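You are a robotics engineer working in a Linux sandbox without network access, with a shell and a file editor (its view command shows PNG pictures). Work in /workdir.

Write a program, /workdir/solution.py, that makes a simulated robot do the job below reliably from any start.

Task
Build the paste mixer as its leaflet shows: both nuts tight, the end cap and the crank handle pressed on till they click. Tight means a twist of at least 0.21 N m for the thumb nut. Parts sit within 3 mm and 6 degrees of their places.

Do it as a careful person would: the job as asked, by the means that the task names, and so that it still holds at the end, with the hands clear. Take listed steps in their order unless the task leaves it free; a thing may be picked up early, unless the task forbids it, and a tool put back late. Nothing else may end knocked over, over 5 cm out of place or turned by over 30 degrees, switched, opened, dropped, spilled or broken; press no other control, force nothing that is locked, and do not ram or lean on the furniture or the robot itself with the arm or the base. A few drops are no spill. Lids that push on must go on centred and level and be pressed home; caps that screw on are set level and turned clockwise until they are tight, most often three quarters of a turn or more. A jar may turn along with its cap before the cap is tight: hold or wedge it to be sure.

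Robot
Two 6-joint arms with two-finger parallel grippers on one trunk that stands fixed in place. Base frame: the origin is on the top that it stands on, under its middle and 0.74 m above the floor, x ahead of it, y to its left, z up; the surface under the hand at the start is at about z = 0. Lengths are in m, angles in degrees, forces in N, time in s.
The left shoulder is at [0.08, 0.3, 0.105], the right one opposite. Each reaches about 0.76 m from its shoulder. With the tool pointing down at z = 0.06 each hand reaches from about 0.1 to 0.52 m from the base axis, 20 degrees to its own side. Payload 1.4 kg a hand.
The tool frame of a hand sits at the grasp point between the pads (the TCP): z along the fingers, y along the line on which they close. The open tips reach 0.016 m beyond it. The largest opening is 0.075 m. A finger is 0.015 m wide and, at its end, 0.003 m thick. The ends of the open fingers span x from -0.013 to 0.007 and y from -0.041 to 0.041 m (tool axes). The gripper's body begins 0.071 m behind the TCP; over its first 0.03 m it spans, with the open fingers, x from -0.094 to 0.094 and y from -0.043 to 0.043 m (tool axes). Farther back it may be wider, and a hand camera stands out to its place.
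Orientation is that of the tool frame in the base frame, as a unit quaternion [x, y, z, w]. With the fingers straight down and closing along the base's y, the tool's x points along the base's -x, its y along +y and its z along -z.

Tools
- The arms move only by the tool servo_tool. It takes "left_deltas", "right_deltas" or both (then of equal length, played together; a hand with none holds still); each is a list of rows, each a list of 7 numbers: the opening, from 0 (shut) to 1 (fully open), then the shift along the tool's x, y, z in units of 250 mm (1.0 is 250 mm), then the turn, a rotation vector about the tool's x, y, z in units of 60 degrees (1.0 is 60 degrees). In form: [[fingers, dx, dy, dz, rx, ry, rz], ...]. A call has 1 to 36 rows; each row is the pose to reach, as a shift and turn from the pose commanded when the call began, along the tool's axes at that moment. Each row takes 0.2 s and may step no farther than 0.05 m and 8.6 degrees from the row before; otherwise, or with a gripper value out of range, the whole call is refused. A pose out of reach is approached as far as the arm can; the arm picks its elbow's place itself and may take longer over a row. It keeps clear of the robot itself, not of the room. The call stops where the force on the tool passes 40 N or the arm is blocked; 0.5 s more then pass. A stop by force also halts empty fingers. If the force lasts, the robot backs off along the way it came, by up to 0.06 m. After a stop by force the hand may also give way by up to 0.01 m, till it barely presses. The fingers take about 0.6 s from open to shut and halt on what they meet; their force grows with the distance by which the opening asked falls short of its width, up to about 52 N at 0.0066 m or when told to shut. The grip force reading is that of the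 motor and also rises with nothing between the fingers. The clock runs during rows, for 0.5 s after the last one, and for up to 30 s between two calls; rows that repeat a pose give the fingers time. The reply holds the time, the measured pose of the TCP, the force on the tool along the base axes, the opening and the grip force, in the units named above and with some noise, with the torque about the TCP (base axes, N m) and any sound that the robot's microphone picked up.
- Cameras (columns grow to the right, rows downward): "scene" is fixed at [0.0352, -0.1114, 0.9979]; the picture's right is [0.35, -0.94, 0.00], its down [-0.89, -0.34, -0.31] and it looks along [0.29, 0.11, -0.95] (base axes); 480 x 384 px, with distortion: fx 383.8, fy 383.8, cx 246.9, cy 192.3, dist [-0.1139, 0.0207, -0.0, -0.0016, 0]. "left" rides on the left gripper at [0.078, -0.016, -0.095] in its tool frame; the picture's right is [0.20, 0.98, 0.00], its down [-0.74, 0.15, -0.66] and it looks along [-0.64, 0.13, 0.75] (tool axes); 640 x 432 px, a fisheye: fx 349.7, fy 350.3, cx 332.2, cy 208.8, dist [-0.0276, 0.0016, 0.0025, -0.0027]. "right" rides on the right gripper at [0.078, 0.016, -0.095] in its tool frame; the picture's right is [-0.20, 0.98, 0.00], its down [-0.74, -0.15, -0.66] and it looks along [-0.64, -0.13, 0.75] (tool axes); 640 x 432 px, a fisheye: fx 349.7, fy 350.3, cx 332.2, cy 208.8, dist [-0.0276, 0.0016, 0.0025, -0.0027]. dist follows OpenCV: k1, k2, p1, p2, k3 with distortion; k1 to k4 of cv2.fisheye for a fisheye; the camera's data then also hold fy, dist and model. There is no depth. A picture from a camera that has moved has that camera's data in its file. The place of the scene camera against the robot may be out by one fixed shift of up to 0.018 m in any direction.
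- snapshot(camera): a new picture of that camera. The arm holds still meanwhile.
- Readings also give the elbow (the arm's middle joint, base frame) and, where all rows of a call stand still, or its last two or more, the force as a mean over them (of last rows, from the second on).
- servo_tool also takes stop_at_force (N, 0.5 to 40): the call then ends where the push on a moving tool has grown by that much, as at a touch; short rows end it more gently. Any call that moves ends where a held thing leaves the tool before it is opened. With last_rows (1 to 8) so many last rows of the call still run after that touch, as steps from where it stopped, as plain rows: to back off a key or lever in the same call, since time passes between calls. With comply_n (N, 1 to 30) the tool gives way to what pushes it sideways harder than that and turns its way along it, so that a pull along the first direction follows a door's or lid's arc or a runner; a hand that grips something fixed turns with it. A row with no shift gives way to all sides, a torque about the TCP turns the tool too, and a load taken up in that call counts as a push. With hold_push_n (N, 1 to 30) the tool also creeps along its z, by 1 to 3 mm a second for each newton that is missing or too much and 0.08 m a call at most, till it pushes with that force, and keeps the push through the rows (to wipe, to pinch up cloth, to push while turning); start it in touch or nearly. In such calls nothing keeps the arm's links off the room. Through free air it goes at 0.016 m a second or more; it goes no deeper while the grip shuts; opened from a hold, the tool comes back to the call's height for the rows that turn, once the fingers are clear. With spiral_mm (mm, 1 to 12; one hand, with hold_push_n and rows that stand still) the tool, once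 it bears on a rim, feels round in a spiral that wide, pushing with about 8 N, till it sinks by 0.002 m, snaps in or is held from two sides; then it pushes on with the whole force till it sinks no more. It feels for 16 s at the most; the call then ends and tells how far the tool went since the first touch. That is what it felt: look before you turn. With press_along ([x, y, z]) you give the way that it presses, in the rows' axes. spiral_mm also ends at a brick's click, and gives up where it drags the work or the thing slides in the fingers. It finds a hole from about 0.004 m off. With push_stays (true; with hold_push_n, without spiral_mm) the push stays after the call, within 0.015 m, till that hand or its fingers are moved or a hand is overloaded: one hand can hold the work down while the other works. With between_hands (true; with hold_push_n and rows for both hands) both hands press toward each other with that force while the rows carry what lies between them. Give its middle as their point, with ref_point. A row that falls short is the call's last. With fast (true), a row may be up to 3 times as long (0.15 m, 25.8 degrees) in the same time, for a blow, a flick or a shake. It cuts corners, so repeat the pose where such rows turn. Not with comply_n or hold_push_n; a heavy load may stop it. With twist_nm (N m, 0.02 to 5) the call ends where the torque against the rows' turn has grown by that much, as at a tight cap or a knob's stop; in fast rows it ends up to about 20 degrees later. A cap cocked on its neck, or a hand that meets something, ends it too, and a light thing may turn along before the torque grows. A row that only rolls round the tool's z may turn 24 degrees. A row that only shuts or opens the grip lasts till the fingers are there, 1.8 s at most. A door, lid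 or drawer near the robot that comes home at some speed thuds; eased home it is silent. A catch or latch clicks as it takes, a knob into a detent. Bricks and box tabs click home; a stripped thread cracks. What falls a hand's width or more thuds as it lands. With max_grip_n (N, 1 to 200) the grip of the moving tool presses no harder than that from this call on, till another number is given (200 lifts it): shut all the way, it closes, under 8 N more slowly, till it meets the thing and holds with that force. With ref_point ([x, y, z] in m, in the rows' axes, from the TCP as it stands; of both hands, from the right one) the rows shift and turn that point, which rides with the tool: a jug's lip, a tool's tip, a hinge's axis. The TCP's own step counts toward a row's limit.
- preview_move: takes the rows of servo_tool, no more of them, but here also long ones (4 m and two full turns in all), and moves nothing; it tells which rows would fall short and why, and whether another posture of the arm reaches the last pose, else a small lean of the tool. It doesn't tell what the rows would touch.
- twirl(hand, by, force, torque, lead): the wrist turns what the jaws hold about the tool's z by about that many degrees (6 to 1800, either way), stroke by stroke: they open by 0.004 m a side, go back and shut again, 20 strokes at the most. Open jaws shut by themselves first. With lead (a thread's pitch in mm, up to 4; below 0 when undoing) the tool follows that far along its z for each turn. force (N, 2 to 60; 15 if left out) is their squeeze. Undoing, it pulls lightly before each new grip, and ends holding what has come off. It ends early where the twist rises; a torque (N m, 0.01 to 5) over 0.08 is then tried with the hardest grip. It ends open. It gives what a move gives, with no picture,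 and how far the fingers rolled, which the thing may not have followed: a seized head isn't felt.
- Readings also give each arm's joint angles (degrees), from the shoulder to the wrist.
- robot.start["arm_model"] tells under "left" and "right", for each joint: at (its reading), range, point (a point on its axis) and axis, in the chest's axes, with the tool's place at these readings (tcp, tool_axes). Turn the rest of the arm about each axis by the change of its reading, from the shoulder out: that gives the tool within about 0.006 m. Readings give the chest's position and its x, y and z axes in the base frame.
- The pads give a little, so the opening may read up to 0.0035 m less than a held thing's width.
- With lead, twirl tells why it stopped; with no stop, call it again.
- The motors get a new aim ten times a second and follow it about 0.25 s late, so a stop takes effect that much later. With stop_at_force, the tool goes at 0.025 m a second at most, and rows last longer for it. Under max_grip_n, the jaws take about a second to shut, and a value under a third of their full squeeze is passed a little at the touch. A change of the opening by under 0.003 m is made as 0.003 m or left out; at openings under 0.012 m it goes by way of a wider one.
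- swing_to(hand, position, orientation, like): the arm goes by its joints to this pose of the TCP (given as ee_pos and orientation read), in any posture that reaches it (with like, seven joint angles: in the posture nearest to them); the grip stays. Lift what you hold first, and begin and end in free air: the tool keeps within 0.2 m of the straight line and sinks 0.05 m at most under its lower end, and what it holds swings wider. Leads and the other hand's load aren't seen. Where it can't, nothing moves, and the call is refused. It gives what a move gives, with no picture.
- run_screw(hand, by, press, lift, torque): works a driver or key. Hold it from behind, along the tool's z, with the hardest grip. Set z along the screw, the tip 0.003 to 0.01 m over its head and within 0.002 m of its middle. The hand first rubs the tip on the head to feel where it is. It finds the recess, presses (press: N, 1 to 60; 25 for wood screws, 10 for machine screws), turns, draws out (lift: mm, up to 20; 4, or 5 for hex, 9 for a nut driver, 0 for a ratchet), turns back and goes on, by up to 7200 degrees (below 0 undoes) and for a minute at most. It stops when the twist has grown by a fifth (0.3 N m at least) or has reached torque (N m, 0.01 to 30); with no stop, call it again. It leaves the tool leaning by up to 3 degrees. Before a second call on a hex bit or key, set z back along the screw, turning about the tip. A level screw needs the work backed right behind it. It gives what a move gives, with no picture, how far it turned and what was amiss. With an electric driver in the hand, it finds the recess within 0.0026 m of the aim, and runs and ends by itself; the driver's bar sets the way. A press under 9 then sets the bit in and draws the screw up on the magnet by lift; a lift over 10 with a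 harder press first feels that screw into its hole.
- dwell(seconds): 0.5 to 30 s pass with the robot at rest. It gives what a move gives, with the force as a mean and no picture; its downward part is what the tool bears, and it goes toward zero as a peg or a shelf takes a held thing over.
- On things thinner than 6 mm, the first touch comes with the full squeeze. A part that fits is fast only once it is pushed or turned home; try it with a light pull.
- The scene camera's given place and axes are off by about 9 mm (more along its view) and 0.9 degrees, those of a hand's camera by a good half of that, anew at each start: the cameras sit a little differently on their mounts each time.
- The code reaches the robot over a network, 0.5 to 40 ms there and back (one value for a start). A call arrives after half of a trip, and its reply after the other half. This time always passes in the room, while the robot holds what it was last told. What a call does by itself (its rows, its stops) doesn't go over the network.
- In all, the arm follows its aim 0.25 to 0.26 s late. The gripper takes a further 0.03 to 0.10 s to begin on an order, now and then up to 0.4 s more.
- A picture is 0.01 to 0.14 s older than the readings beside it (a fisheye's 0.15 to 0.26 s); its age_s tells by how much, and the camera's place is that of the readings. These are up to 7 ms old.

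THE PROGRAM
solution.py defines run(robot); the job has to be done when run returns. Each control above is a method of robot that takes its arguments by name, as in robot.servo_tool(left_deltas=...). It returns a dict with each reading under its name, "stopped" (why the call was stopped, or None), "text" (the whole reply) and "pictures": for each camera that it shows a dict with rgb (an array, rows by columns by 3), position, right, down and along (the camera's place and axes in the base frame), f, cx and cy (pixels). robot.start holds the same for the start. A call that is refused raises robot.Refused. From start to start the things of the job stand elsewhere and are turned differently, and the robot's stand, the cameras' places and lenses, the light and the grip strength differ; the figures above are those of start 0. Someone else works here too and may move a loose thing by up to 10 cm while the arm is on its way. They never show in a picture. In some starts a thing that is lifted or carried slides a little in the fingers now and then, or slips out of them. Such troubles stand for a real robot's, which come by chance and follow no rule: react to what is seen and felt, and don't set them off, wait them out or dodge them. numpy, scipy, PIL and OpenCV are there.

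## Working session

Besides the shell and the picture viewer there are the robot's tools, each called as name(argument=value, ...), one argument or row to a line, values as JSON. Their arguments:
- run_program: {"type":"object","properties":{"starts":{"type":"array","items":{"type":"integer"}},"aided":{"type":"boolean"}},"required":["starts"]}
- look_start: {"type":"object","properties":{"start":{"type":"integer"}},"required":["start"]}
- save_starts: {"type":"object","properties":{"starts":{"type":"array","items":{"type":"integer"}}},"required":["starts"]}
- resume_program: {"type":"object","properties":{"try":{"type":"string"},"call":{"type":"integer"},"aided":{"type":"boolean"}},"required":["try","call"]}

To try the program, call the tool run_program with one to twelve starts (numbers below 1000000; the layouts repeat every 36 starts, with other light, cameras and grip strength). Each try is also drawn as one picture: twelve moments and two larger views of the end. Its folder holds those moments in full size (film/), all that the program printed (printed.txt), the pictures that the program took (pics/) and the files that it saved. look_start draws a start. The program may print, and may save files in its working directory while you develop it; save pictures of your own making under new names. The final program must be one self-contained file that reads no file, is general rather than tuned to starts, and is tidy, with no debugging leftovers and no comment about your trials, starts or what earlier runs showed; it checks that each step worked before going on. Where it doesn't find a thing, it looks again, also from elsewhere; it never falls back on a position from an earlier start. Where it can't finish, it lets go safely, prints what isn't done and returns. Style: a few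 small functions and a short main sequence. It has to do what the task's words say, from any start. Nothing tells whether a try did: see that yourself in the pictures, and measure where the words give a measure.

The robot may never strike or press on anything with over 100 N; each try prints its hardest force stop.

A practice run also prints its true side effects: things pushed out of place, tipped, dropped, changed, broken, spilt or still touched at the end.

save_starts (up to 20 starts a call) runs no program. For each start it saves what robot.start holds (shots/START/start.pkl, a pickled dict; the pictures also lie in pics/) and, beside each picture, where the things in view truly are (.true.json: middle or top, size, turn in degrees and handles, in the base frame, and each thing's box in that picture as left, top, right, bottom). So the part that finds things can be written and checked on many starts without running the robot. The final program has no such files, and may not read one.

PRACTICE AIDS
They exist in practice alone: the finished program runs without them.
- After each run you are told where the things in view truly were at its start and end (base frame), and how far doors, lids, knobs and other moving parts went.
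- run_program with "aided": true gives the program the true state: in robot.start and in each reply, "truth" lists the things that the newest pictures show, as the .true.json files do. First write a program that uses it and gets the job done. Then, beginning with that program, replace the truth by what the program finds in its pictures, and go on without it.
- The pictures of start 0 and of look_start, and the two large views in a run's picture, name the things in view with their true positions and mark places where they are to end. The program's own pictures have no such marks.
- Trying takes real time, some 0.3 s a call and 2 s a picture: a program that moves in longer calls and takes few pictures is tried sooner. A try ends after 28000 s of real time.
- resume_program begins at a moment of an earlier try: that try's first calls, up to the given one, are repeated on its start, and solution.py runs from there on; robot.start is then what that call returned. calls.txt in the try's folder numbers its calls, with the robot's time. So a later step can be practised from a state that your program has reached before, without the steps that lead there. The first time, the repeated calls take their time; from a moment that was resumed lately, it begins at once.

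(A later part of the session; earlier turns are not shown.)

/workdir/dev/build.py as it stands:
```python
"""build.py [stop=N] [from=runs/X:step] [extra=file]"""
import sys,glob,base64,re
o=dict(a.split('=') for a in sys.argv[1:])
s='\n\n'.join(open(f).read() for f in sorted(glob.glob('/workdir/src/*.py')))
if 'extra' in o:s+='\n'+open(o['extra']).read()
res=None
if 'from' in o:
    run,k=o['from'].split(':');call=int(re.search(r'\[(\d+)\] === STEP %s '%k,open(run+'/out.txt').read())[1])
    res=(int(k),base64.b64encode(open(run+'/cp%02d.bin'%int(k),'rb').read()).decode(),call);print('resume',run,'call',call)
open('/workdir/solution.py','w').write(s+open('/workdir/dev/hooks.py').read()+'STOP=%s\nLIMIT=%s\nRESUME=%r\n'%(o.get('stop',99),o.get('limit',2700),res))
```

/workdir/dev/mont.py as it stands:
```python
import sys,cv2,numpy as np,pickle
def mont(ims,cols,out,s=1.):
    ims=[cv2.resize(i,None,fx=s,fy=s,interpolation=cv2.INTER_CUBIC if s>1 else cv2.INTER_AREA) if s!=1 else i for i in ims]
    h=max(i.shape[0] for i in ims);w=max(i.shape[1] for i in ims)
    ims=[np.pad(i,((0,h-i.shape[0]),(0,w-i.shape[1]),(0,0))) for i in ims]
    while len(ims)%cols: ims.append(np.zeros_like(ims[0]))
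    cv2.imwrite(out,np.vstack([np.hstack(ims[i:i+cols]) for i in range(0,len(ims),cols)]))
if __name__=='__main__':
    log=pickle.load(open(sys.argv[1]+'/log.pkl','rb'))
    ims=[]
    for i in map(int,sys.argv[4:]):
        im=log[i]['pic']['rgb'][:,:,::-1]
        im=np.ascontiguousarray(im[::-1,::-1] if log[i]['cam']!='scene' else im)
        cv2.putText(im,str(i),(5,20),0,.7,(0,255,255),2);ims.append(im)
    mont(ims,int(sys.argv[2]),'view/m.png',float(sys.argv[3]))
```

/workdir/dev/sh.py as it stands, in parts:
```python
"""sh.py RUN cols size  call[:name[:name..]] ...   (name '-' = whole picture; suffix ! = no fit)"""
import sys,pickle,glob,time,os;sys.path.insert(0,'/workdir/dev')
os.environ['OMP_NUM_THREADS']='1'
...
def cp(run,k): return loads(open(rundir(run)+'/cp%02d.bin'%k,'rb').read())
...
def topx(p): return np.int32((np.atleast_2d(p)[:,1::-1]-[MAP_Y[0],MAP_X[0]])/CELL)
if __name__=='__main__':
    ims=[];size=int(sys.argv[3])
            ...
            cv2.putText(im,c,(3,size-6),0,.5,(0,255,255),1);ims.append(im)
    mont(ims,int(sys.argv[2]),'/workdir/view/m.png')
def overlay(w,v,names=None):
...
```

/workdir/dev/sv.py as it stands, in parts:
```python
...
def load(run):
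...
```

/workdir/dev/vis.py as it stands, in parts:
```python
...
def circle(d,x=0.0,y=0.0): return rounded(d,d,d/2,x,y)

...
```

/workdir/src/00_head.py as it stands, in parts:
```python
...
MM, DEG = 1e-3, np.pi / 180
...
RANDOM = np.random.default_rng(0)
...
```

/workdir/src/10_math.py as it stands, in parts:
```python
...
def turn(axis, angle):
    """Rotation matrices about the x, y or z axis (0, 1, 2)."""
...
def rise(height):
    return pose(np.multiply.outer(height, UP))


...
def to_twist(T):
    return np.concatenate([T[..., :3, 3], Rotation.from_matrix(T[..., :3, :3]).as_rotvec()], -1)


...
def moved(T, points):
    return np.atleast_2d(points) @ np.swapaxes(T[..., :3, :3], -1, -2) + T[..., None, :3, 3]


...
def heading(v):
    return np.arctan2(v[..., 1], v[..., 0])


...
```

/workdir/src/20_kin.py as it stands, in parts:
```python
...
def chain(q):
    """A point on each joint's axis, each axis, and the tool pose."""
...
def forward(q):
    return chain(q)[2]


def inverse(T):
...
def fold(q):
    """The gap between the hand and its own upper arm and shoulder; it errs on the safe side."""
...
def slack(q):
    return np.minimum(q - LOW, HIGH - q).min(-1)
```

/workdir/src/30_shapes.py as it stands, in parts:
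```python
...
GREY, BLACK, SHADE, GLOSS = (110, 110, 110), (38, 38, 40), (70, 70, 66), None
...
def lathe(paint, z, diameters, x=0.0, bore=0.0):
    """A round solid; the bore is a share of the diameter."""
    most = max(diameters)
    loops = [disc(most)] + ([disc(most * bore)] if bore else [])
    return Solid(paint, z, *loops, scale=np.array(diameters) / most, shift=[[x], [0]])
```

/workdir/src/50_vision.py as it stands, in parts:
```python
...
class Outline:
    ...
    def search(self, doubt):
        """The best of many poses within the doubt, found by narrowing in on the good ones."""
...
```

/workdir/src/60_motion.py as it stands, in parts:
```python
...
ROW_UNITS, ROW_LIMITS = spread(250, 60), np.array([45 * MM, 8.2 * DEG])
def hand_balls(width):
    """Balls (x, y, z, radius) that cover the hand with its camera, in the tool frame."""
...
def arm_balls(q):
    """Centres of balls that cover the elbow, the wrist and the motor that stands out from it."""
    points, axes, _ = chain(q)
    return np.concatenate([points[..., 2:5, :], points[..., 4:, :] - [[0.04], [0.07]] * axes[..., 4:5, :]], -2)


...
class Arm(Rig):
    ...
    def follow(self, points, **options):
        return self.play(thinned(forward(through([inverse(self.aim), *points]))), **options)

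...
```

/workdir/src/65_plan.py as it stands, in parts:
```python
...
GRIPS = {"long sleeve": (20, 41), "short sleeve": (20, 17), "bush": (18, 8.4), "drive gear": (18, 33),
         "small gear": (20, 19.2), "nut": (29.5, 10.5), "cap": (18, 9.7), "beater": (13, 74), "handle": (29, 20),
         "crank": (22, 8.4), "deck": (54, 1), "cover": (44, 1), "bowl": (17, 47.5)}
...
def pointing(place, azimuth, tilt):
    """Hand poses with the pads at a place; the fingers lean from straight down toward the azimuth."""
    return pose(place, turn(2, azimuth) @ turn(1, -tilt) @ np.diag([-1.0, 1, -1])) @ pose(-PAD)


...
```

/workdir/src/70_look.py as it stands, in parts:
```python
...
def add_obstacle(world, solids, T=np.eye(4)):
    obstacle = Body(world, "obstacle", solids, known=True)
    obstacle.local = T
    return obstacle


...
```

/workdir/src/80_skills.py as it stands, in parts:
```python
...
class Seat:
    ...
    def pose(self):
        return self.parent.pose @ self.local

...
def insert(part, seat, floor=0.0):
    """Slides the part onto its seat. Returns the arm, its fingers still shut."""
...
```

```bash
cd /workdir; for d in runs/01[5-9]* runs/02[0-9]*; do awk -v d=$d '/=== STEP/{s=$4" "$5" "$6} /SETBACK.*(left the tool|not in the fingers|sits badly)/{printf "%s %s | %s %s\n",substr(d,6),s,$1,substr($0,length($1)+10,46); n=1} n&&/locate/{print "      ",$0; n=0}' $d/out.txt; done | cut -c1-130 | head -60; ls -d runs/01[5-9]* runs/02[0-9]* | cut -c6-8 | uniq -c | tr '\n' ' '; cat src/30_shapes.py | sed -n 1,110p
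```

```text
023_start0 16 cap t | [906] the cap is not in the fingers
       [916] locate cap [1.0]
023_start1 3 deck t | [238] stopped in row 6 (left hand): the held thing l
       [249] locate deck [0.99, 0.99]
023_start1 6 beater t | [522] the beater is not in the fingers
       [533] locate beater [0.41, 0.91]
023_start1 8 small gear | [831] the small gear is not in the fingers
       [842] locate small gear [0.0, 0.0, 0.0, 0.0, 0.0]
023_start7 13 nut t | [1641] the nut is not in the fingers
       [1653] locate nut [0.92]
024_start12 4 bush t | [322] the bush is not in the fingers
       [332] locate bush [0.99]
024_start12 4 bush t | [354] the bush is not in the fingers
       [364] locate bush [1.05]
024_start12 4 bush t | [386] the bush is not in the fingers
       [396] locate bush [1.1]
024_start12 4 bush t | [417] the bush is not in the fingers
       [428] locate bush [1.02]
024_start16 16 cap t | [992] the cap sits badly in the fingers
024_start23 15 crank t | [1032] the crank is not in the fingers
       [1036] locate crank [0.67, 0.92]
026_start0 15 crank t | [931] the crank sits badly in the fingers
       [957] locate crank 0.92 (array([224. , 444.2, -0. ]), False)
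026_start10 6 beater t | [501] the beater sits badly in the fingers
       [640] locate small gear 1.13 (array([ 385.8, -442.6, -0. ]), False)
026_start11 9 small gear | [601] the small gear sits badly in the fingers
026_start2 4 bush t | [571] the bush sits badly in the fingers
029_start52 5 beater t | [445] the beater is not in the fingers
       [456] locate beater 0.86 (array([ 259. , -170.3, 7.5]), True)
029_start55 15 crank t | [982] stopped in row 10 (left hand): the held thing 
       [992] locate crank 0.0 (array([260. , 32.6, 94. ]), False)
      1 015       1 016       1 017       1 018       1 019       1 020       1 021       1 022      12 023      12 024       1 025      12 026       8 027       8 028      12 029 # ---------------------------------------------------------------- shapes, in mm

GREY, BLACK, SHADE, GLOSS = (110, 110, 110), (38, 38, 40), (70, 70, 66), None
WHITE, PAPER, IVORY, WOOD = (165, 165, 160), (145, 145, 140), (160, 155, 135), (135, 90, 50)
RED, GREEN, BLUE = (145, 45, 42), (50, 100, 62), (35, 70, 125)
BRASS, BRONZE, YELLOW = (155, 122, 45), (112, 66, 22), (170, 140, 28)


def rounded(length, width, radius, x=0.0):
    """Outline of a rectangle with round corners."""
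    count = int(np.clip(3 + 0.6 * radius, 3, 16))
    angle = (np.arange(4 * count) + 0.5) / count * np.pi / 2
    ray = np.c_[np.cos(angle), np.sin(angle)]
    return [x, 0] + np.sign(ray) * [length / 2 - radius, width / 2 - radius] + radius * ray


def disc(diameter, x=0.0):
    return rounded(diameter, diameter, diameter / 2, x)


def box(length, width, x=0.0):
    return np.array([[1, 1], [-1, 1], [-1, -1], [1, -1]]) * [length / 2, width / 2] + [x, 0]


def cog(teeth, tooth):
    flank = np.array(tooth) + [1.5 * teeth, 0]
    tooth = np.vstack([flank * [1, -1], flank[::-1]])
    return np.vstack([tooth @ turn(2, -2 * np.pi * k / teeth)[:2, :2] for k in range(teeth)])


class Solid:
    """An outline with holes, swept through the heights z, where it may be scaled and shifted."""

    def __init__(self, paint, z, *loops, scale=1.0, shift=0.0):
        self.paint, self.z = paint, np.array(z) * MM
        self.args = (paint, z, *loops), dict(scale=scale, shift=shift)  #DEV
        self.scale, self.shift = (np.ones((2, len(z))) * scale).T, (np.ones((2, len(z))) * shift).T * MM
        loops = [loop[::-1 if k else 1] * MM for k, loop in enumerate(loops)]
        self.corner, self.cell = loops[0].min(0) - 2 * MM, max(0.25 * MM, np.ptp(loops[0], axis=0).max() / 700)
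        self.mask = np.zeros(((np.ptp(loops[0], axis=0) + 4 * MM) / self.cell).astype(int)[::-1], np.uint8)
        cv2.fillPoly(self.mask, [np.int32(np.round((loop - self.corner) / self.cell)) for loop in loops], 1)
        outer, inner = (cv2.distanceTransform(m, cv2.DIST_L2, 5) for m in (1 - self.mask, self.mask))
        self.field = (outer - inner) * self.cell
        skins = [np.dstack([loop * self.scale[:, None] + self.shift[:, None], np.outer(self.z, np.ones(len(loop)))])
                 for loop in loops]
        self.low, self.high = skins[0].min((0, 1)), skins[0].max((0, 1))
        edges = np.vstack([self.edges_of(skin) for skin in skins])
        step = np.clip(norm(self.high - self.low) / 30, 1.5 * MM, 3.5 * MM)
        counts = np.maximum(1, np.round(norm(edges[:, 1], axis=1) / step)).astype(int)
        edges = np.repeat(edges, counts, 0)
        self.points = edges[:, 0] + edges[:, 1] * np.concatenate([(np.arange(n) + 0.5) / n for n in counts])[:, None]
        self.tangents, self.faces = edges[:, 1] / np.repeat(counts, counts)[:, None], edges[:, 2:]

    @staticmethod
    def edges_of(skin):
        """Each edge of a swept loop: its start, its run and the normals of the two faces that meet there."""
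        around, upward = np.roll(skin, -1, 1) - skin, np.diff(skin, axis=0)
        wall = unit(np.cross(around[:-1], upward))
        faces = np.vstack([0 * wall[:1] - UP, wall, 0 * wall[:1] + UP])
        rings = np.stack([skin, around, faces[:-1], faces[1:]], 2)
        ribs = np.stack([skin[:-1], upward, wall, np.roll(wall, 1, 1)], 2)
        return np.vstack([rings, ribs]).reshape(-1, 4, 3)

    def outline(self, eye):
        """Points, tangents and outward normals of the silhouette."""
        sight = eye - self.points
        on = np.einsum("nij,nj->ni", self.faces, sight).prod(1) < 0
        normals = unit(np.cross(self.tangents[on], sight[on]))
        normals *= np.sign(np.sum(normals * self.faces[on].sum(1), 1, keepdims=True))
        return self.points[on], self.tangents[on], normals

    def gap(self, points):
        """Rough distance to the surface, negative inside."""
        z = points[..., 2]
        scale, shift = (np.stack([np.interp(z, self.z, v) for v in a.T], -1) for a in (self.scale, self.shift))
        cell = ((points[..., :2] - shift) / scale - self.corner) / self.cell
        near = np.clip(cell, 0, np.array(self.field.shape[::-1]) - 1)
        index = np.round(near).astype(int)
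        flat = self.field[index[..., 1], index[..., 0]] * scale.min(-1) + norm((cell - near) * scale, axis=-1) * self.cell
        tall = np.maximum(self.z[0] - z, z - self.z[-1])
        return np.where((flat > 0) & (tall > 0), np.hypot(flat, tall), np.maximum(flat, tall))

    def hit(self, eye, points):
        """Where the rays from the eye through the points first meet the solid; 1 is at the point."""
        rays = points - eye + 1e-12
        a, b = (self.low - eye) / rays, (self.high - eye) / rays
        enter, leave = np.maximum(np.minimum(a, b).max(1), 0), np.maximum(a, b).min(1)
        out, meets = np.full(len(points), np.inf), enter < leave
        if meets.any():
            along = np.linspace(enter[meets] + 1e-5, leave[meets] - 1e-5, 14, axis=1)
            out[meets] = np.where(self.gap(eye + along[..., None] * rays[meets, None]) < 0, along, np.inf).min(1)
        return out


class Glass(Solid):
    """A glass rim shows as a dark band where its wall is seen edge-on, and not at all elsewhere."""

    def outline(self, eye):
        points, tangents, normals = super().outline(eye)
        out, sight = unit(points * [1, 1, 0]), eye - points
        slope = np.sum(sight * out, 1) / sight[:, 2]
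        on = np.abs(slope - 0.05) < 0.5
        return (points + 5 * MM * np.maximum(slope, 0)[:, None] * out)[on], tangents[on], normals[on]


def lathe(paint, z, diameters, x=0.0, bore=0.0):
    """A round solid; the bore is a share of the diameter."""
    most = max(diameters)
    loops = [disc(most)] + ([disc(most * bore)] if bore else [])
    return Solid(paint, z, *loops, scale=np.array(diameters) / most, shift=[[x], [0]])
```

```bash
cd /workdir; cat > dev/e8.py <<'EOF'
def assemble(world):
    add_obstacle(world, [lathe(GLOSS, [0, 60, 61, 600], [120, 120, 76, 76])])
    for arm in world.arms: arm.follow([np.radians([0, 5, 70, 75, 0, 0]),np.radians([25, -40, 112, 84, 0, 0]) * arm.mirror])
    arm=world.arms[1];q0=np.radians([20,0,70,75,0,0]);arm.follow([q0]);out=[];t0=time.time()
    while len(out)<2000 and time.time()-t0<500:
        T=pointing(np.array([RANDOM.uniform(.02,.2),RANDOM.uniform(-.45,.4),0.01]),RANDOM.uniform(-np.pi,np.pi),RANDOM.uniform(-30,60)*DEG)
        Q=inverse(inv(arm.root)@rise(np.arange(27,-1,-1)*.007)@T)
        if slack(Q).min()<3*DEG:continue
        Q=np.vstack([np.linspace(q0,Q[0],8)[1:-1],Q])
        rows=np.c_[np.full(len(Q),.42),to_twist(inv(arm.aim)@forward(Q))/ROW_UNITS]
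        try:r=arm.robot.r.preview_move(right_deltas=rows.tolist())
        except arm.robot.Refused as e: r={'text':'REF '+str(e)}
        out.append((Q,{k:v for k,v in r.items() if k!='pictures'}))
    pickle.dump(out,open('probe.pkl','wb'))
EOF
python3 dev/build.py extra=dev/e8.py
```

```text
(no output)
```

run_program(
  starts=[0],
  aided=true,
)

```text
start 0: the program ran to its end; ended at 70 s after 2004 calls; force stops 0; side effects: none; picture: runs/030_start0/film.png
truly, at the start (base frame, m): mixer base middle [0.335, 0.132, 0.066], turned -88.0 degrees; mixer bowl middle [0.278, 0.436, 0.024], turned 8.0 degrees; gear deck middle [0.406, 0.403, 0.025], turned -86.0 degrees; gear cover middle [0.487, 0.408, 0.015], turned -86.0 degrees; long sleeve middle [0.297, -0.124, 0.028], turned 178.0 degrees; short sleeve middle [0.183, 0.185, 0.015], turned 25.0 degrees; beater middle [0.38, -0.106, 0.013], turned -2.0 degrees; small gear middle [0.498, 0.086, 0.01], turned -151.0 degrees; long sleeve middle [0.438, 0.03, 0.028], turned 55.0 degrees; short sleeve middle [0.218, 0.043, 0.015], turned 65.0 degrees; beater middle [0.529, -0.167, 0.013], turned 48.0 degrees; small gear middle [0.166, -0.127, 0.01], turned -129.0 degrees; bush middle [0.295, -0.245, 0.004], turned -142.0 degrees; drive gear middle [0.201, -0.025, 0.035], turned -39.0 degrees; crank arm middle [0.16, -0.247, 0.015], turned -177.0 degrees; thumb nut middle [0.505, 0.193, 0.007], turned -31.0 degrees
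truly, at the end (base frame, m): mixer base middle [0.335, 0.132, 0.066], turned -88.0 degrees; mixer bowl middle [0.278, 0.436, 0.024], turned 8.0 degrees; gear deck middle [0.406, 0.403, 0.025], turned -86.0 degrees; gear cover middle [0.487, 0.408, 0.015], turned -86.0 degrees; long sleeve middle [0.297, -0.124, 0.028], turned 178.0 degrees; short sleeve middle [0.183, 0.185, 0.015], turned 25.0 degrees; beater middle [0.38, -0.106, 0.013], turned -2.0 degrees; small gear middle [0.498, 0.086, 0.01], turned -151.0 degrees; long sleeve middle [0.438, 0.03, 0.028], turned 55.0 degrees; short sleeve middle [0.218, 0.043, 0.015], turned 65.0 degrees; beater middle [0.529, -0.167, 0.013], turned 48.0 degrees; small gear middle [0.166, -0.127, 0.01], turned -129.0 degrees; bush middle [0.295, -0.245, 0.004], turned -142.0 degrees; drive gear middle [0.201, -0.025, 0.035], turned -39.0 degrees; crank arm middle [0.16, -0.247, 0.015], turned -177.0 degrees; thumb nut middle [0.505, 0.193, 0.007], turned -31.0 degrees
The paste mixer is built.
```

```bash
cd /workdir; python3 dev/build.py limit=4800; python3 - <<'EOF'
import pickle
o=pickle.load(open('/workdir/runs/030_start0/probe.pkl','rb'));print(len(o))
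for Q,r in o[:4]:print(r['text'][:420],'\n')
EOF
```

```text
2000
right hand would fall short: row 26, 27, 28, 29, 30, 31, 32, 33, 34 (row 26: the arm would meet the robot's body; short by 0.006 m and 0.0 degrees; no clear posture reaches the last pose from here; it does with the tool turned by [6.0, 12.0, 7.0] degrees about the base axes) 

right hand would fall short: row 27, 28, 29, 30, 31, 32, 33, 34 (row 27: the arm would meet the robot's body; short by 0.005 m and 0.0 degrees; no clear posture reaches the last pose from here; it does with the tool turned by [2.0, 9.0, 12.0] degrees about the base axes) 

right hand would fall short: row 27, 28, 29, 30, 31, 32, 33, 34 (row 27: the arm would meet the robot's body; short by 0.006 m and 0.0 degrees; no clear posture reaches the last pose from here) 

every row is in reach 
```

```bash
cd /workdir; cat > dev/t8.py <<'EOF'
import sys,re;sys.path.insert(0,'/workdir/dev')
from sh import *
from collections import Counter
o=pickle.load(open('/workdir/runs/030_start0/probe.pkl','rb'));root=pose([.06,-.3,.105]);B=hand_balls(.0315)
R=np.r_[B[:,3],.06,[.042]*4]
def balls(Q):return np.concatenate([moved(root@forward(Q),B[:,:3]),moved(root,arm_balls(Q))],-2)
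free=[];edge=[];why=[]
for Q,r in o:
    m=re.search(r'\(row (\d+): ([^;]*)',r['text'])
    k=int(m[1])-1 if m else len(Q)
    if k>8:
        free.append(Q[max(7,k-8):k-1])
        if m:edge.append(Q[k-1]);why.append(m[2])
free=np.vstack(free);edge=np.array(edge)
if __name__=='__main__':
    print(Counter(why),len(free))
    P=balls(free);ims=[]
    for z in (15,50,90,130,170,210,260):
        im=np.full((330,1000),255,np.uint8);rr=R**2-(P[...,2]-z*MM)**2
        for p,r in zip(P[rr>0],np.sqrt(rr[rr>0])):cv2.circle(im,(int(500-p[1]/MM),int(250-p[0]/MM)),int(r/MM),150,-1)
        im=cv2.cvtColor(im,8)
        for c,r in (((0,0),38),((60,300),50),((60,-300),50)):cv2.circle(im,(500-c[1],250-c[0]),r,(0,0,255))
        im=im[80:280].copy();cv2.putText(im,str(z),(3,20),0,.6,(0,0,0));ims.append(im)
    mont(ims,1,'view/m.png')
EOF
python3 dev/t8.py
```

```text
Counter({"the arm would meet the robot's body": 846, 'the arm would meet the other arm': 49}) 12511
```

View /workdir/view/m.png

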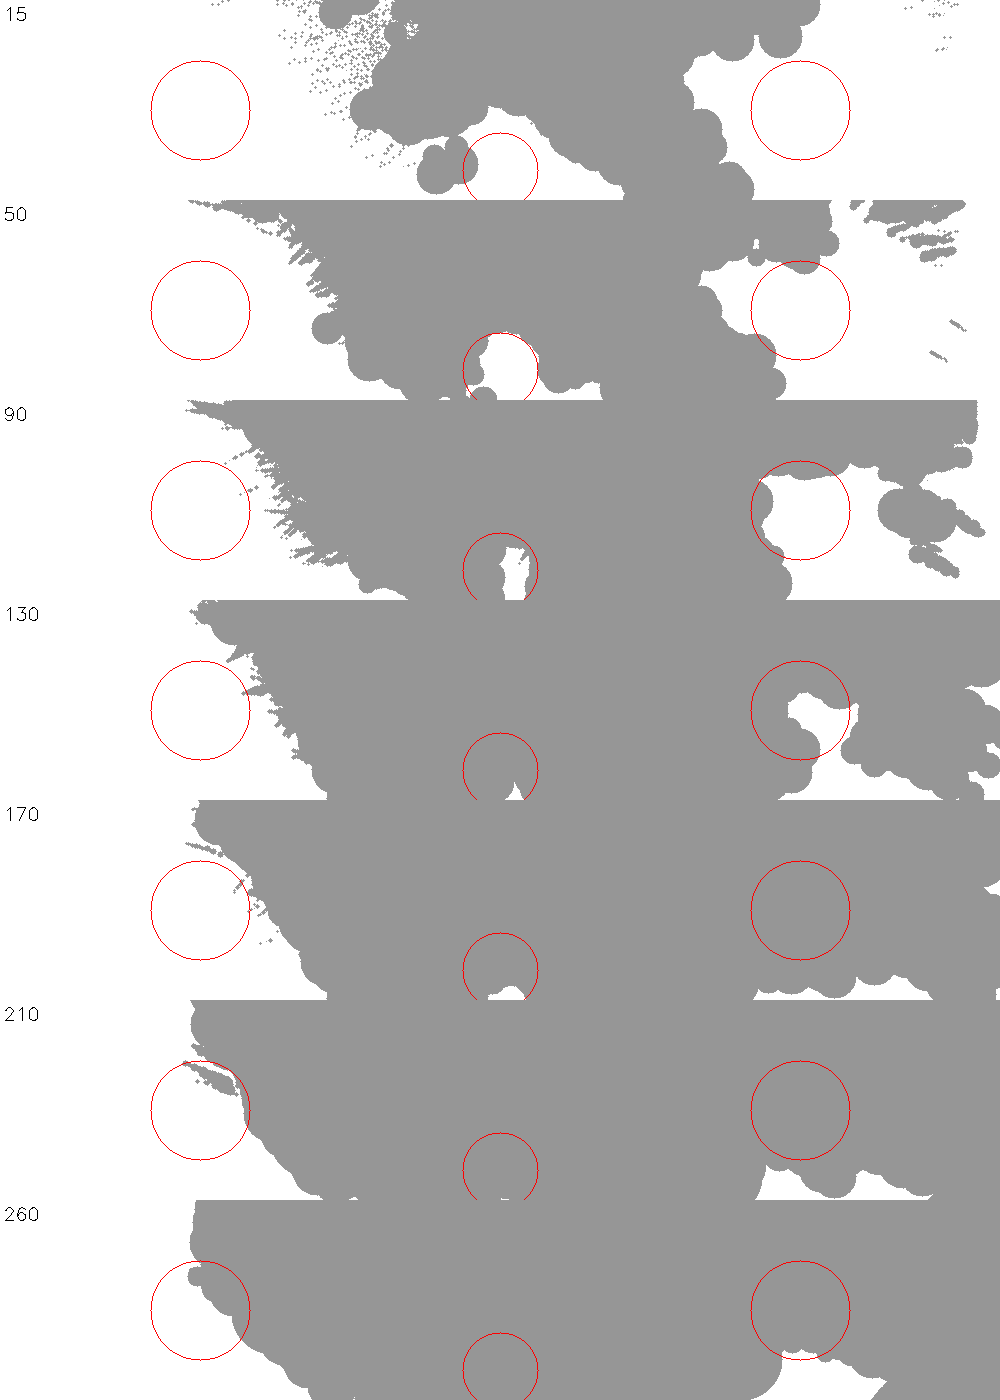

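```bash
cd /workdir; cat > /tmp/t.py <<'EOF'
import sys;sys.path.insert(0,'/workdir/dev')
from t8 import *
from scipy.optimize import least_squares
np.set_printoptions(precision=0)
T=root@forward(edge);body=np.array(['body' in w for w in why]);y=T[:,1,3]
F=root@forward(free)
im=np.full((520,1900,3),255,np.uint8)
for Q,r in o:
    m=re.search(r'\(row (\d+): ([^;]*)',r['text']);p=(root@forward(Q[int(m[1])-1 if m else -1]))[:3,3]/MM;p0=(root@forward(Q[-1]))[:3,3]/MM
    at=(int(850-2*p0[1]),int(420-2*p0[0]))
    if not m:cv2.circle(im,at,3,(0,180,0),-1)
    elif int(m[1])<10:cv2.circle(im,at,3,(150,150,150),1)
    else:cv2.putText(im,'%d'%(p[2]/10),(at[0]-5,at[1]+4),0,.35,(0,0,255) if 'body' in m[2] else (255,0,0))
for s in (1,-1):cv2.rectangle(im,(850-2*s*198,420-2*22),(850-2*s*402,420-2*98),(0,0,0))
cv2.circle(im,(850,420),120,(0,0,0))
cv2.imwrite('view/m.png',im[:440,:1780])
for name,sel,c in (('left',body&(y>.11),[.06,.3,.03]),('trunk',body&(abs(y)<.09),[0,0,.03]),('own',body&(y<-.13),[.06,-.3,.03])):
    f=lambda x,T=T[sel]:norm(moved(T,x[:3])[:,0]-x[3:6],axis=1)-x[6]
    best=min((least_squares(f,np.r_[RANDOM.normal([-.03,0,-.05],.03),c,.15],loss='cauchy',f_scale=.003) for _ in range(10)),key=lambda r:r.cost)
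    print(name,sel.sum(),best.x/MM,np.percentile(best.fun/MM,[2,10,25,50,75,90,98]),'free',np.percentile(f(best.x,F)/MM,[0,.1,1,3]))
EOF
python3 /tmp/t.py
```

```text
left 149 [  68.    2.   82.   62.  223. -305.  279.] [-33.  -9.  -3.   0.   3.  41. 106.] free [-51. -45. -30. -17.]
trunk 407 [-10. -55. -79. -10.  -5. 111. 158.] [-55. -34. -14.  -1.   8.  19.  45.] free [-77. -70. -45. -27.]
own 197 [  99.   18.  -85.   60. -300.   87.   72.] [-10.  -6.  -3.   1.   4.  14.  60.] free [-8. -3.  4. 10.]
```

View /workdir/view/m.png

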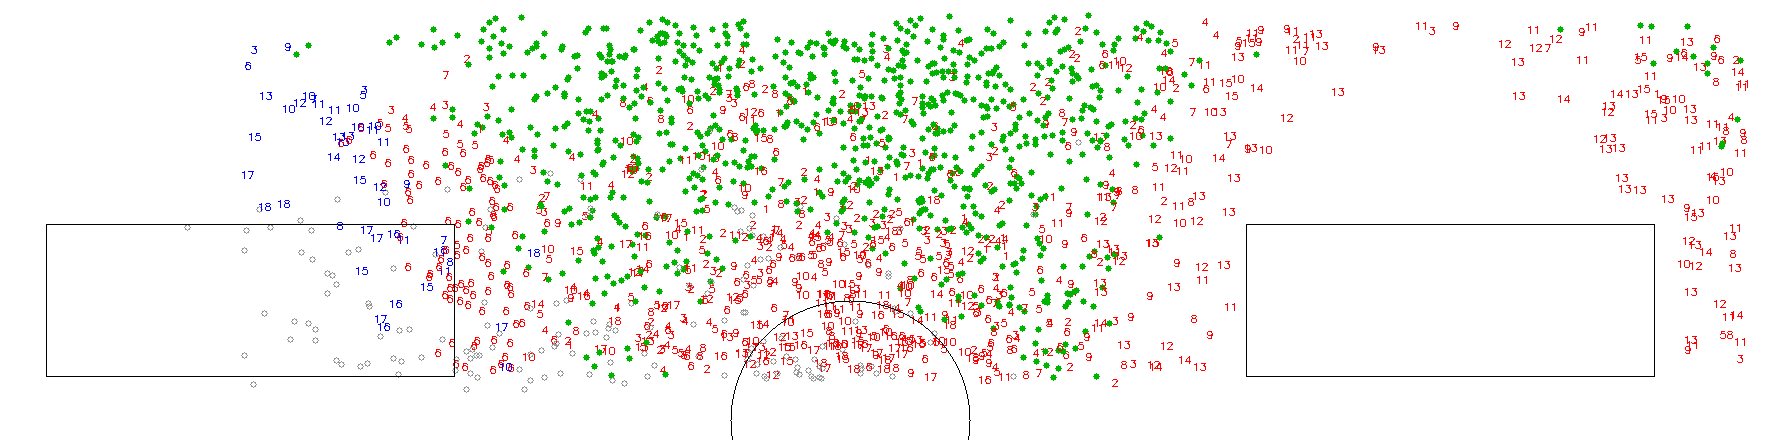

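```bash
cd /workdir; cat > /tmp/t.py <<'EOF'
import sys;sys.path.insert(0,'/workdir/dev')
from t8 import *
np.set_printoptions(precision=0)
T=root@forward(edge);body=np.array(['body' in w for w in why]);p=T[:,:3,3]/MM
for sel in (body&(p[:,1]>140)&(p[:,0]>100),body&(abs(p[:,1])<100)&(p[:,0]>130)):
    for i in np.flatnonzero(sel)[:16]:
        b=balls(edge[i]);print(p[i],'tilt %.0f az %.0f xaz %.0f'%(np.arccos(-T[i,2,2])/DEG,heading(T[i,:3,2])/DEG,heading(T[i,:3,0])/DEG),edge[i]/DEG,'fold %.0f'%(fold(edge[i])/MM),'wrist',b[-3]/MM)
    print()
EOF
python3 /tmp/t.py
```

```text
[111. 153.  28.] tilt 29 az 70 xaz -110 [85. 27. 95. 30.  7. 13.] fold 182 wrist [ 97. 114. 195.]
[112. 151.  80.] tilt 59 az 56 xaz -124 [ 92.  11. 120.  -4.  31.  21.] fold 190 wrist [ 45.  52. 204.]
[146. 220.  66.] tilt 59 az 81 xaz -99 [ 80.  23. 110. -12.  -0.  -0.] fold 244 wrist [127. 101. 189.]
[104. 152.  40.] tilt 44 az 75 xaz -105 [ 87.  17. 114.   6.   8.   9.] fold 173 wrist [ 82.  72. 191.]
[134. 193.  75.] tilt 46 az 58 xaz -122 [86. 24. 96. 18. 20. 20.] fold 224 wrist [ 87. 117. 223.]
[139. 254.  74.] tilt 56 az 123 xaz -57 [ 73.  38.  79.  19. -39. -33.] fold 281 wrist [199. 158. 203.]
[126. 184.  67.] tilt 52 az 38 xaz -142 [92. 26. 96. 20. 40. 40.] fold 251 wrist [ 43. 119. 204.]
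[131. 166.  47.] tilt 42 az 38 xaz -142 [89. 27. 95. 28. 31. 42.] fold 232 wrist [ 68. 117. 200.]
[117. 193.  76.] tilt 34 az 60 xaz -120 [86. 31. 80. 38. 15. 22.] fold 224 wrist [ 88. 143. 238.]
[148. 194.  53.] tilt 53 az 51 xaz -129 [ 87.  24. 105.   4.  28.  23.] fold 240 wrist [ 81. 111. 188.]
[120. 205.  74.] tilt 53 az 68 xaz -112 [ 87.  21. 105.   2.  16.  12.] fold 229 wrist [ 79. 106. 209.]
[128. 211.  76.] tilt 39 az 65 xaz -115 [85. 31. 83. 29. 12. 16.] fold 237 wrist [ 98. 147. 232.]
[143. 201.  59.] tilt 59 az 101 xaz -79 [ 74.  22. 112. -10. -23. -14.] fold 238 wrist [166.  83. 182.]
[118. 215.  74.] tilt 51 az 88 xaz -92 [ 83.  23. 102.   4.  -4.  -3.] fold 231 wrist [113. 112. 213.]
[127. 184.  67.] tilt 51 az 96 xaz -84 [ 79.  18. 109.   2. -13. -11.] fold 207 wrist [137.  82. 206.]
[104. 188.  76.] tilt 38 az 104 xaz -76 [ 82.  26.  89.  29. -13. -17.] fold 214 wrist [120. 122. 234.]

[151. -28.  83.] tilt 41 az 11 xaz -169 [ 86.  -5. 122.  51.  39.  71.] fold 96 wrist [ 77. -42. 237.]
[160.  99.  74.] tilt 56 az 28 xaz -152 [ 90.  11. 116.  18.  47.  46.] fold 185 wrist [ 60.  46. 203.]
[ 169. -100.   27.] tilt 31 az 49 xaz -131 [ 65. -25. 149.  26.   8.  13.] fold -41 wrist [ 137. -137.  192.]
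[167. -92.  27.] tilt 36 az 72 xaz -108 [ 60. -29. 153.  20.  -7. -10.] fold -37 wrist [ 147. -152.  187.]
[130. -10.  25.] tilt 54 az 53 xaz -127 [ 88. -16. 156.  -8.  28.  23.] fold 51 wrist [ 65. -96. 159.]
[157.  -1. 116.] tilt 57 az 23 xaz -157 [ 92. -10. 127.  34.  51.  55.] fold 94 wrist [ 51. -46. 243.]
[163.  60.  81.] tilt 58 az 11 xaz -169 [ 92.  14. 110.  43.  57.  74.] fold 180 wrist [ 47.  38. 206.]
[150.  11. 116.] tilt 58 az 28 xaz -152 [ 93. -11. 129.  28.  50.  48.] fold 94 wrist [ 46. -45. 241.]
[157.  -8. 138.] tilt 49 az 4 xaz -176 [ 90.   2. 105.  68.  48.  84.] fold 133 wrist [ 62. -14. 281.]
[154.  35.  27.] tilt 21 az 17 xaz 17 [  90.   13.  120.   41.   20. -108.] fold 142 wrist [ 58.   7. 167.]
[147.  16.  70.] tilt 27 az 22 xaz -158 [ 80.   5. 112.  48.  23.  55.] fold 118 wrist [113.   2. 238.]
[132. -70.  41.] tilt 40 az 86 xaz -94 [ 67. -31. 152.  20. -12. -15.] fold -30 wrist [ 126. -143.  197.]
[149.  12. 138.] tilt 42 az 12 xaz -168 [ 88.   1. 104.  62.  41.  71.] fold 137 wrist [ 71.  -5. 291.]
[160. -97.  27.] tilt 33 az 68 xaz -112 [ 63. -29. 152.  24.  -3.  -4.] fold -48 wrist [ 139. -147.  190.]
[163.   3.  34.] tilt 42 az 27 xaz -153 [ 83.  -2. 133.  22.  34.  48.] fold 96 wrist [ 93. -32. 186.]
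[134. -32.  40.] tilt 44 az 16 xaz -164 [ 92.  -4. 133.  38.  43.  71.] fold 85 wrist [ 53. -54. 190.]
```

```bash
cd /workdir; cat > /tmp/t.py <<'EOF'
import sys;sys.path.insert(0,'/workdir/dev')
from sh import *
np.set_printoptions(precision=0)
for r in ['026_start%d'%s for s in range(12)]+['024_start%d'%s for s in range(12,24)]:
    w=cp('/workdir/runs/'+r,0)
    for b in w.bodies:
        if b.name in GRIPS and b.known:
            c=b.centre/MM;d=norm(np.maximum(np.abs([c[0]-60,abs(c[1])-300])-[38,102],0))
            if d<70 or norm(c[:2])<125:print(r,b.name,c,'plate %.0f trunk %.0f'%(d,norm(c[:2])))
import re
best=[]
for d in sorted(glob.glob('runs/02[2-9]*')):
    try:P=pickle.load(open(d+'/plays.pkl','rb'))
    except Exception:continue
    seen=[]
    for p in P:
        T=pose([.06,.3 if p[1]=='left' else -.3,.105])@forward(p[3]);c=T[:3,3]/MM;dd=norm(np.maximum(np.abs([c[0]-60,abs(c[1])-300])-[38,102],0))
        if dd<62 and c[2]<56:seen.append((c[2],dd,d[5:],p[1],c,p[3]/DEG,round(np.arccos(-T[2,2])/DEG),round(heading(T[:3,2])/DEG)))
    if seen:print(*min(seen,key=lambda s:s[0]+s[1])[2:])
EOF
python3 /tmp/t.py
```

```text
026_start0 crank [ 160. -250.   15.] plate 62 trunk 297
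026_start1 handle [ 137. -196.   11.] plate 39 trunk 240
026_start4 bowl [158. 165.  24.] plate 69 trunk 229
026_start4 long sleeve [ 95. -47.  28.] plate 151 trunk 106
026_start5 crank [  78. -168.   15.] plate 30 trunk 185
026_start5 beater [ 136. -442.   13.] plate 55 trunk 462
026_start6 nut [157. 280.   7.] plate 59 trunk 321
026_start6 bush [117.  42.   4.] plate 157 trunk 124
026_start7 small gear [ 140. -233.    9.] plate 42 trunk 272
026_start9 long sleeve [97. 71. 28.] plate 127 trunk 120
026_start9 nut [113. 176.   7.] plate 27 trunk 209
026_start10 drive gear [ 86. -60.  35.] plate 138 trunk 105
026_start10 cap [ 136. -159.    7.] plate 54 trunk 209
026_start11 small gear [ 135. -163.    9.] plate 51 trunk 211
026_start11 cap [ 166. -323.    7.] plate 68 trunk 363
024_start12 bush [81. -7.  4.] plate 191 trunk 81
024_start13 long sleeve [163. 244.  28.] plate 65 trunk 293
024_start13 cap [148. 297.   9.] plate 50 trunk 332
024_start14 drive gear [  90. -145.   34.] plate 53 trunk 171
024_start14 nut [99. 49.  7.] plate 149 trunk 111
024_start15 small gear [  61. -147.   10.] plate 51 trunk 159
024_start16 short sleeve [  96. -129.   15.] plate 69 trunk 161
024_start18 beater [105. 166.  13.] plate 33 trunk 196
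024_start18 small gear [97. 62. 10.] plate 136 trunk 115
024_start19 long sleeve [127. 178.  28.] plate 35 trunk 219
024_start20 drive gear [  50. -112.   35.] plate 86 trunk 122
024_start20 cap [58. 64.  9.] plate 134 trunk 86
024_start21 short sleeve [ 139. -143.   15.] plate 68 trunk 200
024_start22 short sleeve [  93. -150.   15.] plate 48 trunk 176
023_start7 left [ 135. -232.   35.] [-80.  35.  86.  17.   8.   5.] 42 -92
023_start9 right [117. 170.  23.] [ 81.  20. 119.  -9.  -8.  -4.] 51 91
024_start14 left [  90. -142.   48.] [-86.  30.  84.  46.   4.  12.] 21 -98
024_start15 left [  60. -150.   36.] [-90.  31.  86.  42.   2.   7.] 22 -96
024_start19 right [144. 190.  39.] [80. 40. 71. 45. -2. -5.] 24 85
024_start21 right [ 153. -367.   15.] [-71.   3. 141.  64. -11.  54.] 31 86
024_start22 right [ 108. -155.   35.] [ 54.  17. 122.  73. -12.  19.] 34 -148
026_start0 left [ 135. -250.   39.] [ -69.   60.   45.   66.   31. -103.] 32 -145
026_start1 right [ 155. -192.   22.] [ 25.  13. 129.  66. -14.  25.] 31 177
026_start10 right [ 140. -160.   22.] [ 82.   5. 132.  62.  12. -40.] 21 -64
026_start11 left [ 142. -155.   30.] [-79.  38.  75.  51.   8.  25.] 18 -105
026_start4 right [108. 145.  56.] [ 91.  31.  83.  47.  10. -33.] 22 61
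026_start5 left [ 101. -162.   33.] [-86.  28.  93.  30.  -5.  -8.] 30 -75
026_start7 left [ 140. -232.   35.] [-74.  48.  63.  46.  36.  51.] 42 -135
026_start9 right [118. 173.  24.] [82. 31. 91. 28. -5. -5.] 30 92
028_start40 right [111. 141.  54.] [ 90.  30.  84.  47.   9. -33.] 21 63
029_start50 left [  88. -141.   50.] [-88.  36.  74.  62. -17. -63.] 19 -23
029_start51 left [  61. -152.   34.] [-89.  33.  83.  46.  13.  37.] 22 -125
029_start55 right [146. 187.  38.] [ 79.  44.  63.  57. -15. -50.] 22 124
029_start58 right [ 108. -156.   33.] [ 53.  17. 122.  72. -12.  19.] 33 -148
```

```bash
cd /workdir; cat > /tmp/t.py <<'EOF'
import sys;sys.path.insert(0,'/workdir/dev')
from t8 import *
from scipy.optimize import least_squares
np.set_printoptions(precision=0)
T=root@forward(edge);body=np.array(['body' in w for w in why]);p=T[:,:3,3]/MM
B=hand_balls(.075);F=root@forward(free);F=F[F[:,1,3]>.1]
sel=body&(p[:,1]>125)&(edge[:,0]<93*DEG)
def gap(x,T,B=B):
    P=moved(T,B[:,:3]);d=np.maximum(np.abs(P-[.06,.3,0])-x[:3],0)
    return (norm(d,axis=-1)-B[:,3]).min(-1)-x[3]
f=lambda x:np.r_[gap(x,T[sel]),np.minimum(gap(x,F),0)/2]
r=least_squares(f,[.038,.102,.03,.015],loss='cauchy',f_scale=.003)
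print(sel.sum(),r.x/MM,np.percentile(gap(r.x,T[sel])/MM,[2,10,25,50,75,90,98]),np.percentile(gap(r.x,F)/MM,[0,.1,1,3]))
for run,c in (('029_start55',174),('029_start55',196),('024_start19',197)):
    q=[p for p in pickle.load(open('runs/%s/plays.pkl'%run,'rb')) if p[0]==c][0][3];H=root@forward(q)
    print(H[:3,3]/MM,[round(gap(r.x,H,hand_balls(w))/MM) for w in (.031,.075)])
for run in ('026_start9','023_start9','029_start55','024_start19'):
    H=root@forward(np.array([p[3] for p in pickle.load(open('runs/%s/plays.pkl'%run,'rb')) if p[1]=='right']))
    print(run,[round(gap(r.x,H,hand_balls(w)).min()/MM) for w in (.031,.04,.075)])
EOF
python3 /tmp/t.py; grep -E "^ *(16[5-9]|17[0-3])[ .:]" runs/029_start55/calls.txt | cut -c1-200
```

```text
125 [ 44. 118.  61.  -2.] [-2. -1.  0.  0.  0. 12. 42.] [-11.  -5.  -1.   2.]
[104. 189.  78.] [2, 3]
[103. 193.  73.] [0, 1]
[105. 189.  79.] [4, 5]
026_start9 [-4, -4, -4]
023_start9 [0, 0, 0]
029_start55 [0, 0, 0]
024_start19 [3, 3, -3]
165 214.3 s servo_tool
166 216.3 s servo_tool
167 217.0 s servo_tool
168 218.0 s dwell
169 218.1 s snapshot
170 219.2 s servo_tool
171 220.3 s dwell
172 220.3 s snapshot
173 221.1 s servo_tool
```

```bash
cd /workdir; cat > /tmp/t.py <<'EOF'
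import sys;sys.path.insert(0,'/workdir/dev')
from t8 import *
from scipy.optimize import least_squares
np.set_printoptions(precision=0)
body=np.array(['body' in w for w in why]);E=edge[body];Fq=free[::3]
B=hand_balls(.075)
def pre(Q):
    pts,ax,T=chain(Q);pts=pts+root[:3,3];P=moved(root@T,B[:,:3])
    fore=pts[:,2,None]+np.linspace(0,1,8)[:,None]*(pts[:,3]-pts[:,2])[:,None]
    return P,fore,moved(root,arm_balls(Q))[:,1:],fold(Q)
def terms(x,D):
    P,fore,W,fo=D;r=B[:,3]
    cyl=lambda P,a,h:np.hypot(np.maximum(norm(P[...,:2],axis=-1)-a,0),np.maximum(P[...,2]-h,0))
    bx=lambda P,c,s:norm(np.maximum(np.abs(np.abs(P)-c)-s,0),axis=-1)
    return np.array([(bx(P,[.06,.3,0],[.044,.118,.061])-r)[:,15:].min(-1)+.002,
      (bx(P,0,[x[0],x[0],x[1]])-r)[:,15:].min(-1)-x[7],
      (norm(P[...,:2],axis=-1)-r).min(-1)-x[2],
      norm(fore[...,:2],axis=-1).min(-1)-x[3],norm(W[...,:2],axis=-1).min(-1)-x[4],fo+x[5],
      (cyl(P-[.06,-.3,0],x[6],x[8])-r).min(-1)])
DE,DF=pre(E),pre(Fq)
f=lambda x:np.r_[terms(x,DE).min(0),np.minimum(terms(x,DF).min(0),0)]
r=least_squares(f,[.06,.06,.03,.06,.06,.05,.05,.005,.13],loss='cauchy',f_scale=.004,diff_step=.02)
te,tf=terms(r.x,DE),terms(r.x,DF);print(r.x/MM)
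for k in range(len(te)):
    s=te.argmin(0)==k;print(k,s.sum(),np.percentile(te[k,s]/MM,[2,10,25,50,75,90,98]) if s.any() else '','free',np.percentile(tf[k]/MM,[0,.1,1,3]))
for i in np.flatnonzero(te.min(0)>.015)[:14]:print((root@forward(E[i]))[:3,3]/MM,E[i]/DEG,te[:,i]/MM)
print((te.min(0)>.015).sum())
EOF
python3 /tmp/t.py
```

```text
[ 157.  537.   -8.   32.  -64.   81.   19. -131.  159.]
0 207 [-7. -1.  1.  1. 17. 26. 44.] free [-16. -11.   1.   7.]
1 0  free [113. 113. 113. 113.]
2 383 [-13.  -5.   6.  22.  35.  44.  51.] free [-24. -16.  -6.   1.]
3 35 [-16.  -3.   3.  13.  24.  27.  31.] free [-18. -11.   6.  19.]
4 0  free [65. 67. 81. 99.]
5 88 [-10.  -8.  -1.  13.  20.  25.  27.] free [-9. -6.  4. 16.]
6 133 [-22. -13.  -3.   2.   7.  11.  15.] free [-22. -18.  -1.  12.]
[151. -28.  83.] [ 86.  -5. 122.  51.  39.  71.] [110. 113.  29.  63. 143. 177. 192.]
[ 152. -157.   54.] [ 79. -51. 155.  45.  31.  40.] [ 20. 120. 158. 214. 230.  19.  27.]
[ 39. -49. 109.] [106. -42. 148.  24.  21.  17.] [ 53. 113.  35. 179. 175.  54.  80.]
[ 192. -229.  118.] [  8. -50. 138.  64. -28. -43.] [ 71. 156. 244. 273. 380.  18.  20.]
[ 56. -95.  63.] [ 91. -18. 133.  50.   1.   2.] [ 77. 113.  23.  95. 125.  29.  53.]
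[86. 15. 70.] [ 87.  -4. 123.  34.   6.  11.] [109. 113.  27.  61. 143. 121. 149.]
[63. 52. 76.] [ 83.  -0. 120.  30. -22. -33.] [100. 113.  27.  69. 161. 178. 201.]
[ 175. -157.  117.] [ 25. -48. 143.  53. -40. -46.] [ 65. 120. 193. 266. 361.  26.  44.]
[160.  99.  74.] [ 90.  11. 116.  18.  47.  46.] [ 57. 113.  38.  28. 123. 266. 284.]
[89.  4. 70.] [ 85.   7. 109.  52.  -1.  -6.] [133. 113.  35.  55. 151. 132. 157.]
[88. -3. 63.] [ 89.  -6. 126.  36.  15.  29.] [101. 113.  27.  61. 130. 125. 148.]
[ 81. -61.  35.] [ 85.  -8. 132.  43.   9.  33.] [ 70. 113.  47.  80. 148.  88. 109.]
[ 169. -100.   27.] [ 65. -25. 149.  26.   8.  13.] [ 17. 113. 139. 177. 246.  40.  60.]
[ 56. 116.  25.] [ 86.   8. 138. -23. -15. -10.] [ 44. 113.  42.  65. 146. 230. 241.]
365
```

```bash
cd /workdir; cat > /tmp/t.py <<'EOF'
import sys;sys.path.insert(0,'/workdir/dev')
from t8 import *
from scipy.optimize import least_squares
np.set_printoptions(precision=0)
body=np.array(['body' in w for w in why]);E=edge[~body];Fq=free[(root@forward(free))[:,1,3]>.12]
B=hand_balls(.075)
L=inv(pose([.06,.3,0],turn(2,25*DEG)))
PE,PF=(moved(L@root@forward(Q),B[:,:3]) for Q in (E,Fq))
for name,g,x0 in (('cyl',lambda x,P:np.hypot(norm(P[...,:2]-x[:2],axis=-1),np.maximum(P[...,2]-x[2],0))-x[3]-B[:,3],[.01,0,.14,.05]),
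   ('box',lambda x,P:norm(np.maximum(np.abs(P-[x[0],x[1],0])-x[2:5],0),axis=-1)-B[:,3]-.01,[.01,0,.05,.05,.14])):
    r=least_squares(lambda x:np.r_[g(x,PE).min(-1),np.minimum(g(x,PF).min(-1),0)],x0,loss='cauchy',f_scale=.004)
    print(name,r.x/MM,np.percentile(g(r.x,PE).min(-1)/MM,[2,10,25,50,75,90,98]),np.percentile(g(r.x,PF).min(-1)/MM,[0,.1,1,3]))
for i in range(0,len(E),3):k=g(r.x,PE[i]).argmin();print((root@forward(E[i]))[:3,3]/MM,k,B[k]/MM,PE[i,k]/MM,round(g(r.x,PE[i])[k]/MM))
EOF
python3 /tmp/t.py
```

```text
cyl [  6.   7. 117.  59.] [-5. -4. -1.  3.  9. 21. 72.] [-6. -2.  0.  6.]
box [-146.  514.  170.  549.  149.] [-9. -4.  0.  5.  8. 15. 37.] [-6. -4.  0.  5.]
[187. 280. 102.] 120 [ -2.  51. -58.  11.] [ 40. -50. 134.] 0
[ 91. 238. 180.] 22 [ 6. 39. 14.  1.] [-23. -39. 165.] 5
[165. 242.  47.] 112 [-58.  51. -58.  11.] [ 30. -65. 129.] 10
[ 75. 204. 117.] 68 [-29.  42. -16.   4.] [-54. -60. 149.] 11
[162. 272. 115.] 84 [-28.  44. -25.   6.] [ 39. -52. 152.] 7
[162. 293. 137.] 102 [  1.  47. -35.   8.] [ 35. -48. 157.] 1
[ 95. 243. 180.] 22 [ 6. 39. 14.  1.] [-21. -40. 166.] 6
[107. 294. 193.] 22 [ 6. 39. 14.  1.] [ 11.   2. 179.] 19
[147. 239. 116.] 84 [-28.  44. -25.   6.] [ 30. -54. 153.] 5
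[ 51. 236. 187.] 23 [  6. -39.  14.   1.] [  3. -45. 172.] 14
[156. 282. 115.] 18 [-4. 39. 14.  1.] [ 39. -48. 111.] 8
[158. 267. 122.] 100 [-10.  47. -35.   8.] [ 26. -51. 148.] -2
[ 90. 202.  83.] 104 [-48.  49. -46.  10.] [-33. -55. 149.] 0
[156. 250. 115.] 98 [-21.  47. -35.   8.] [ 26. -54. 151.] 1
[117. 236. 129.] 18 [-4. 39. 14.  1.] [  1. -48. 125.] 1
[142. 299. 157.] 80 [  4.  42. -16.   4.] [ 30. -25. 162.] 0
[177. 300.  67.] 114 [-44.  51. -58.  11.] [ 51. -50. 137.] 9
```

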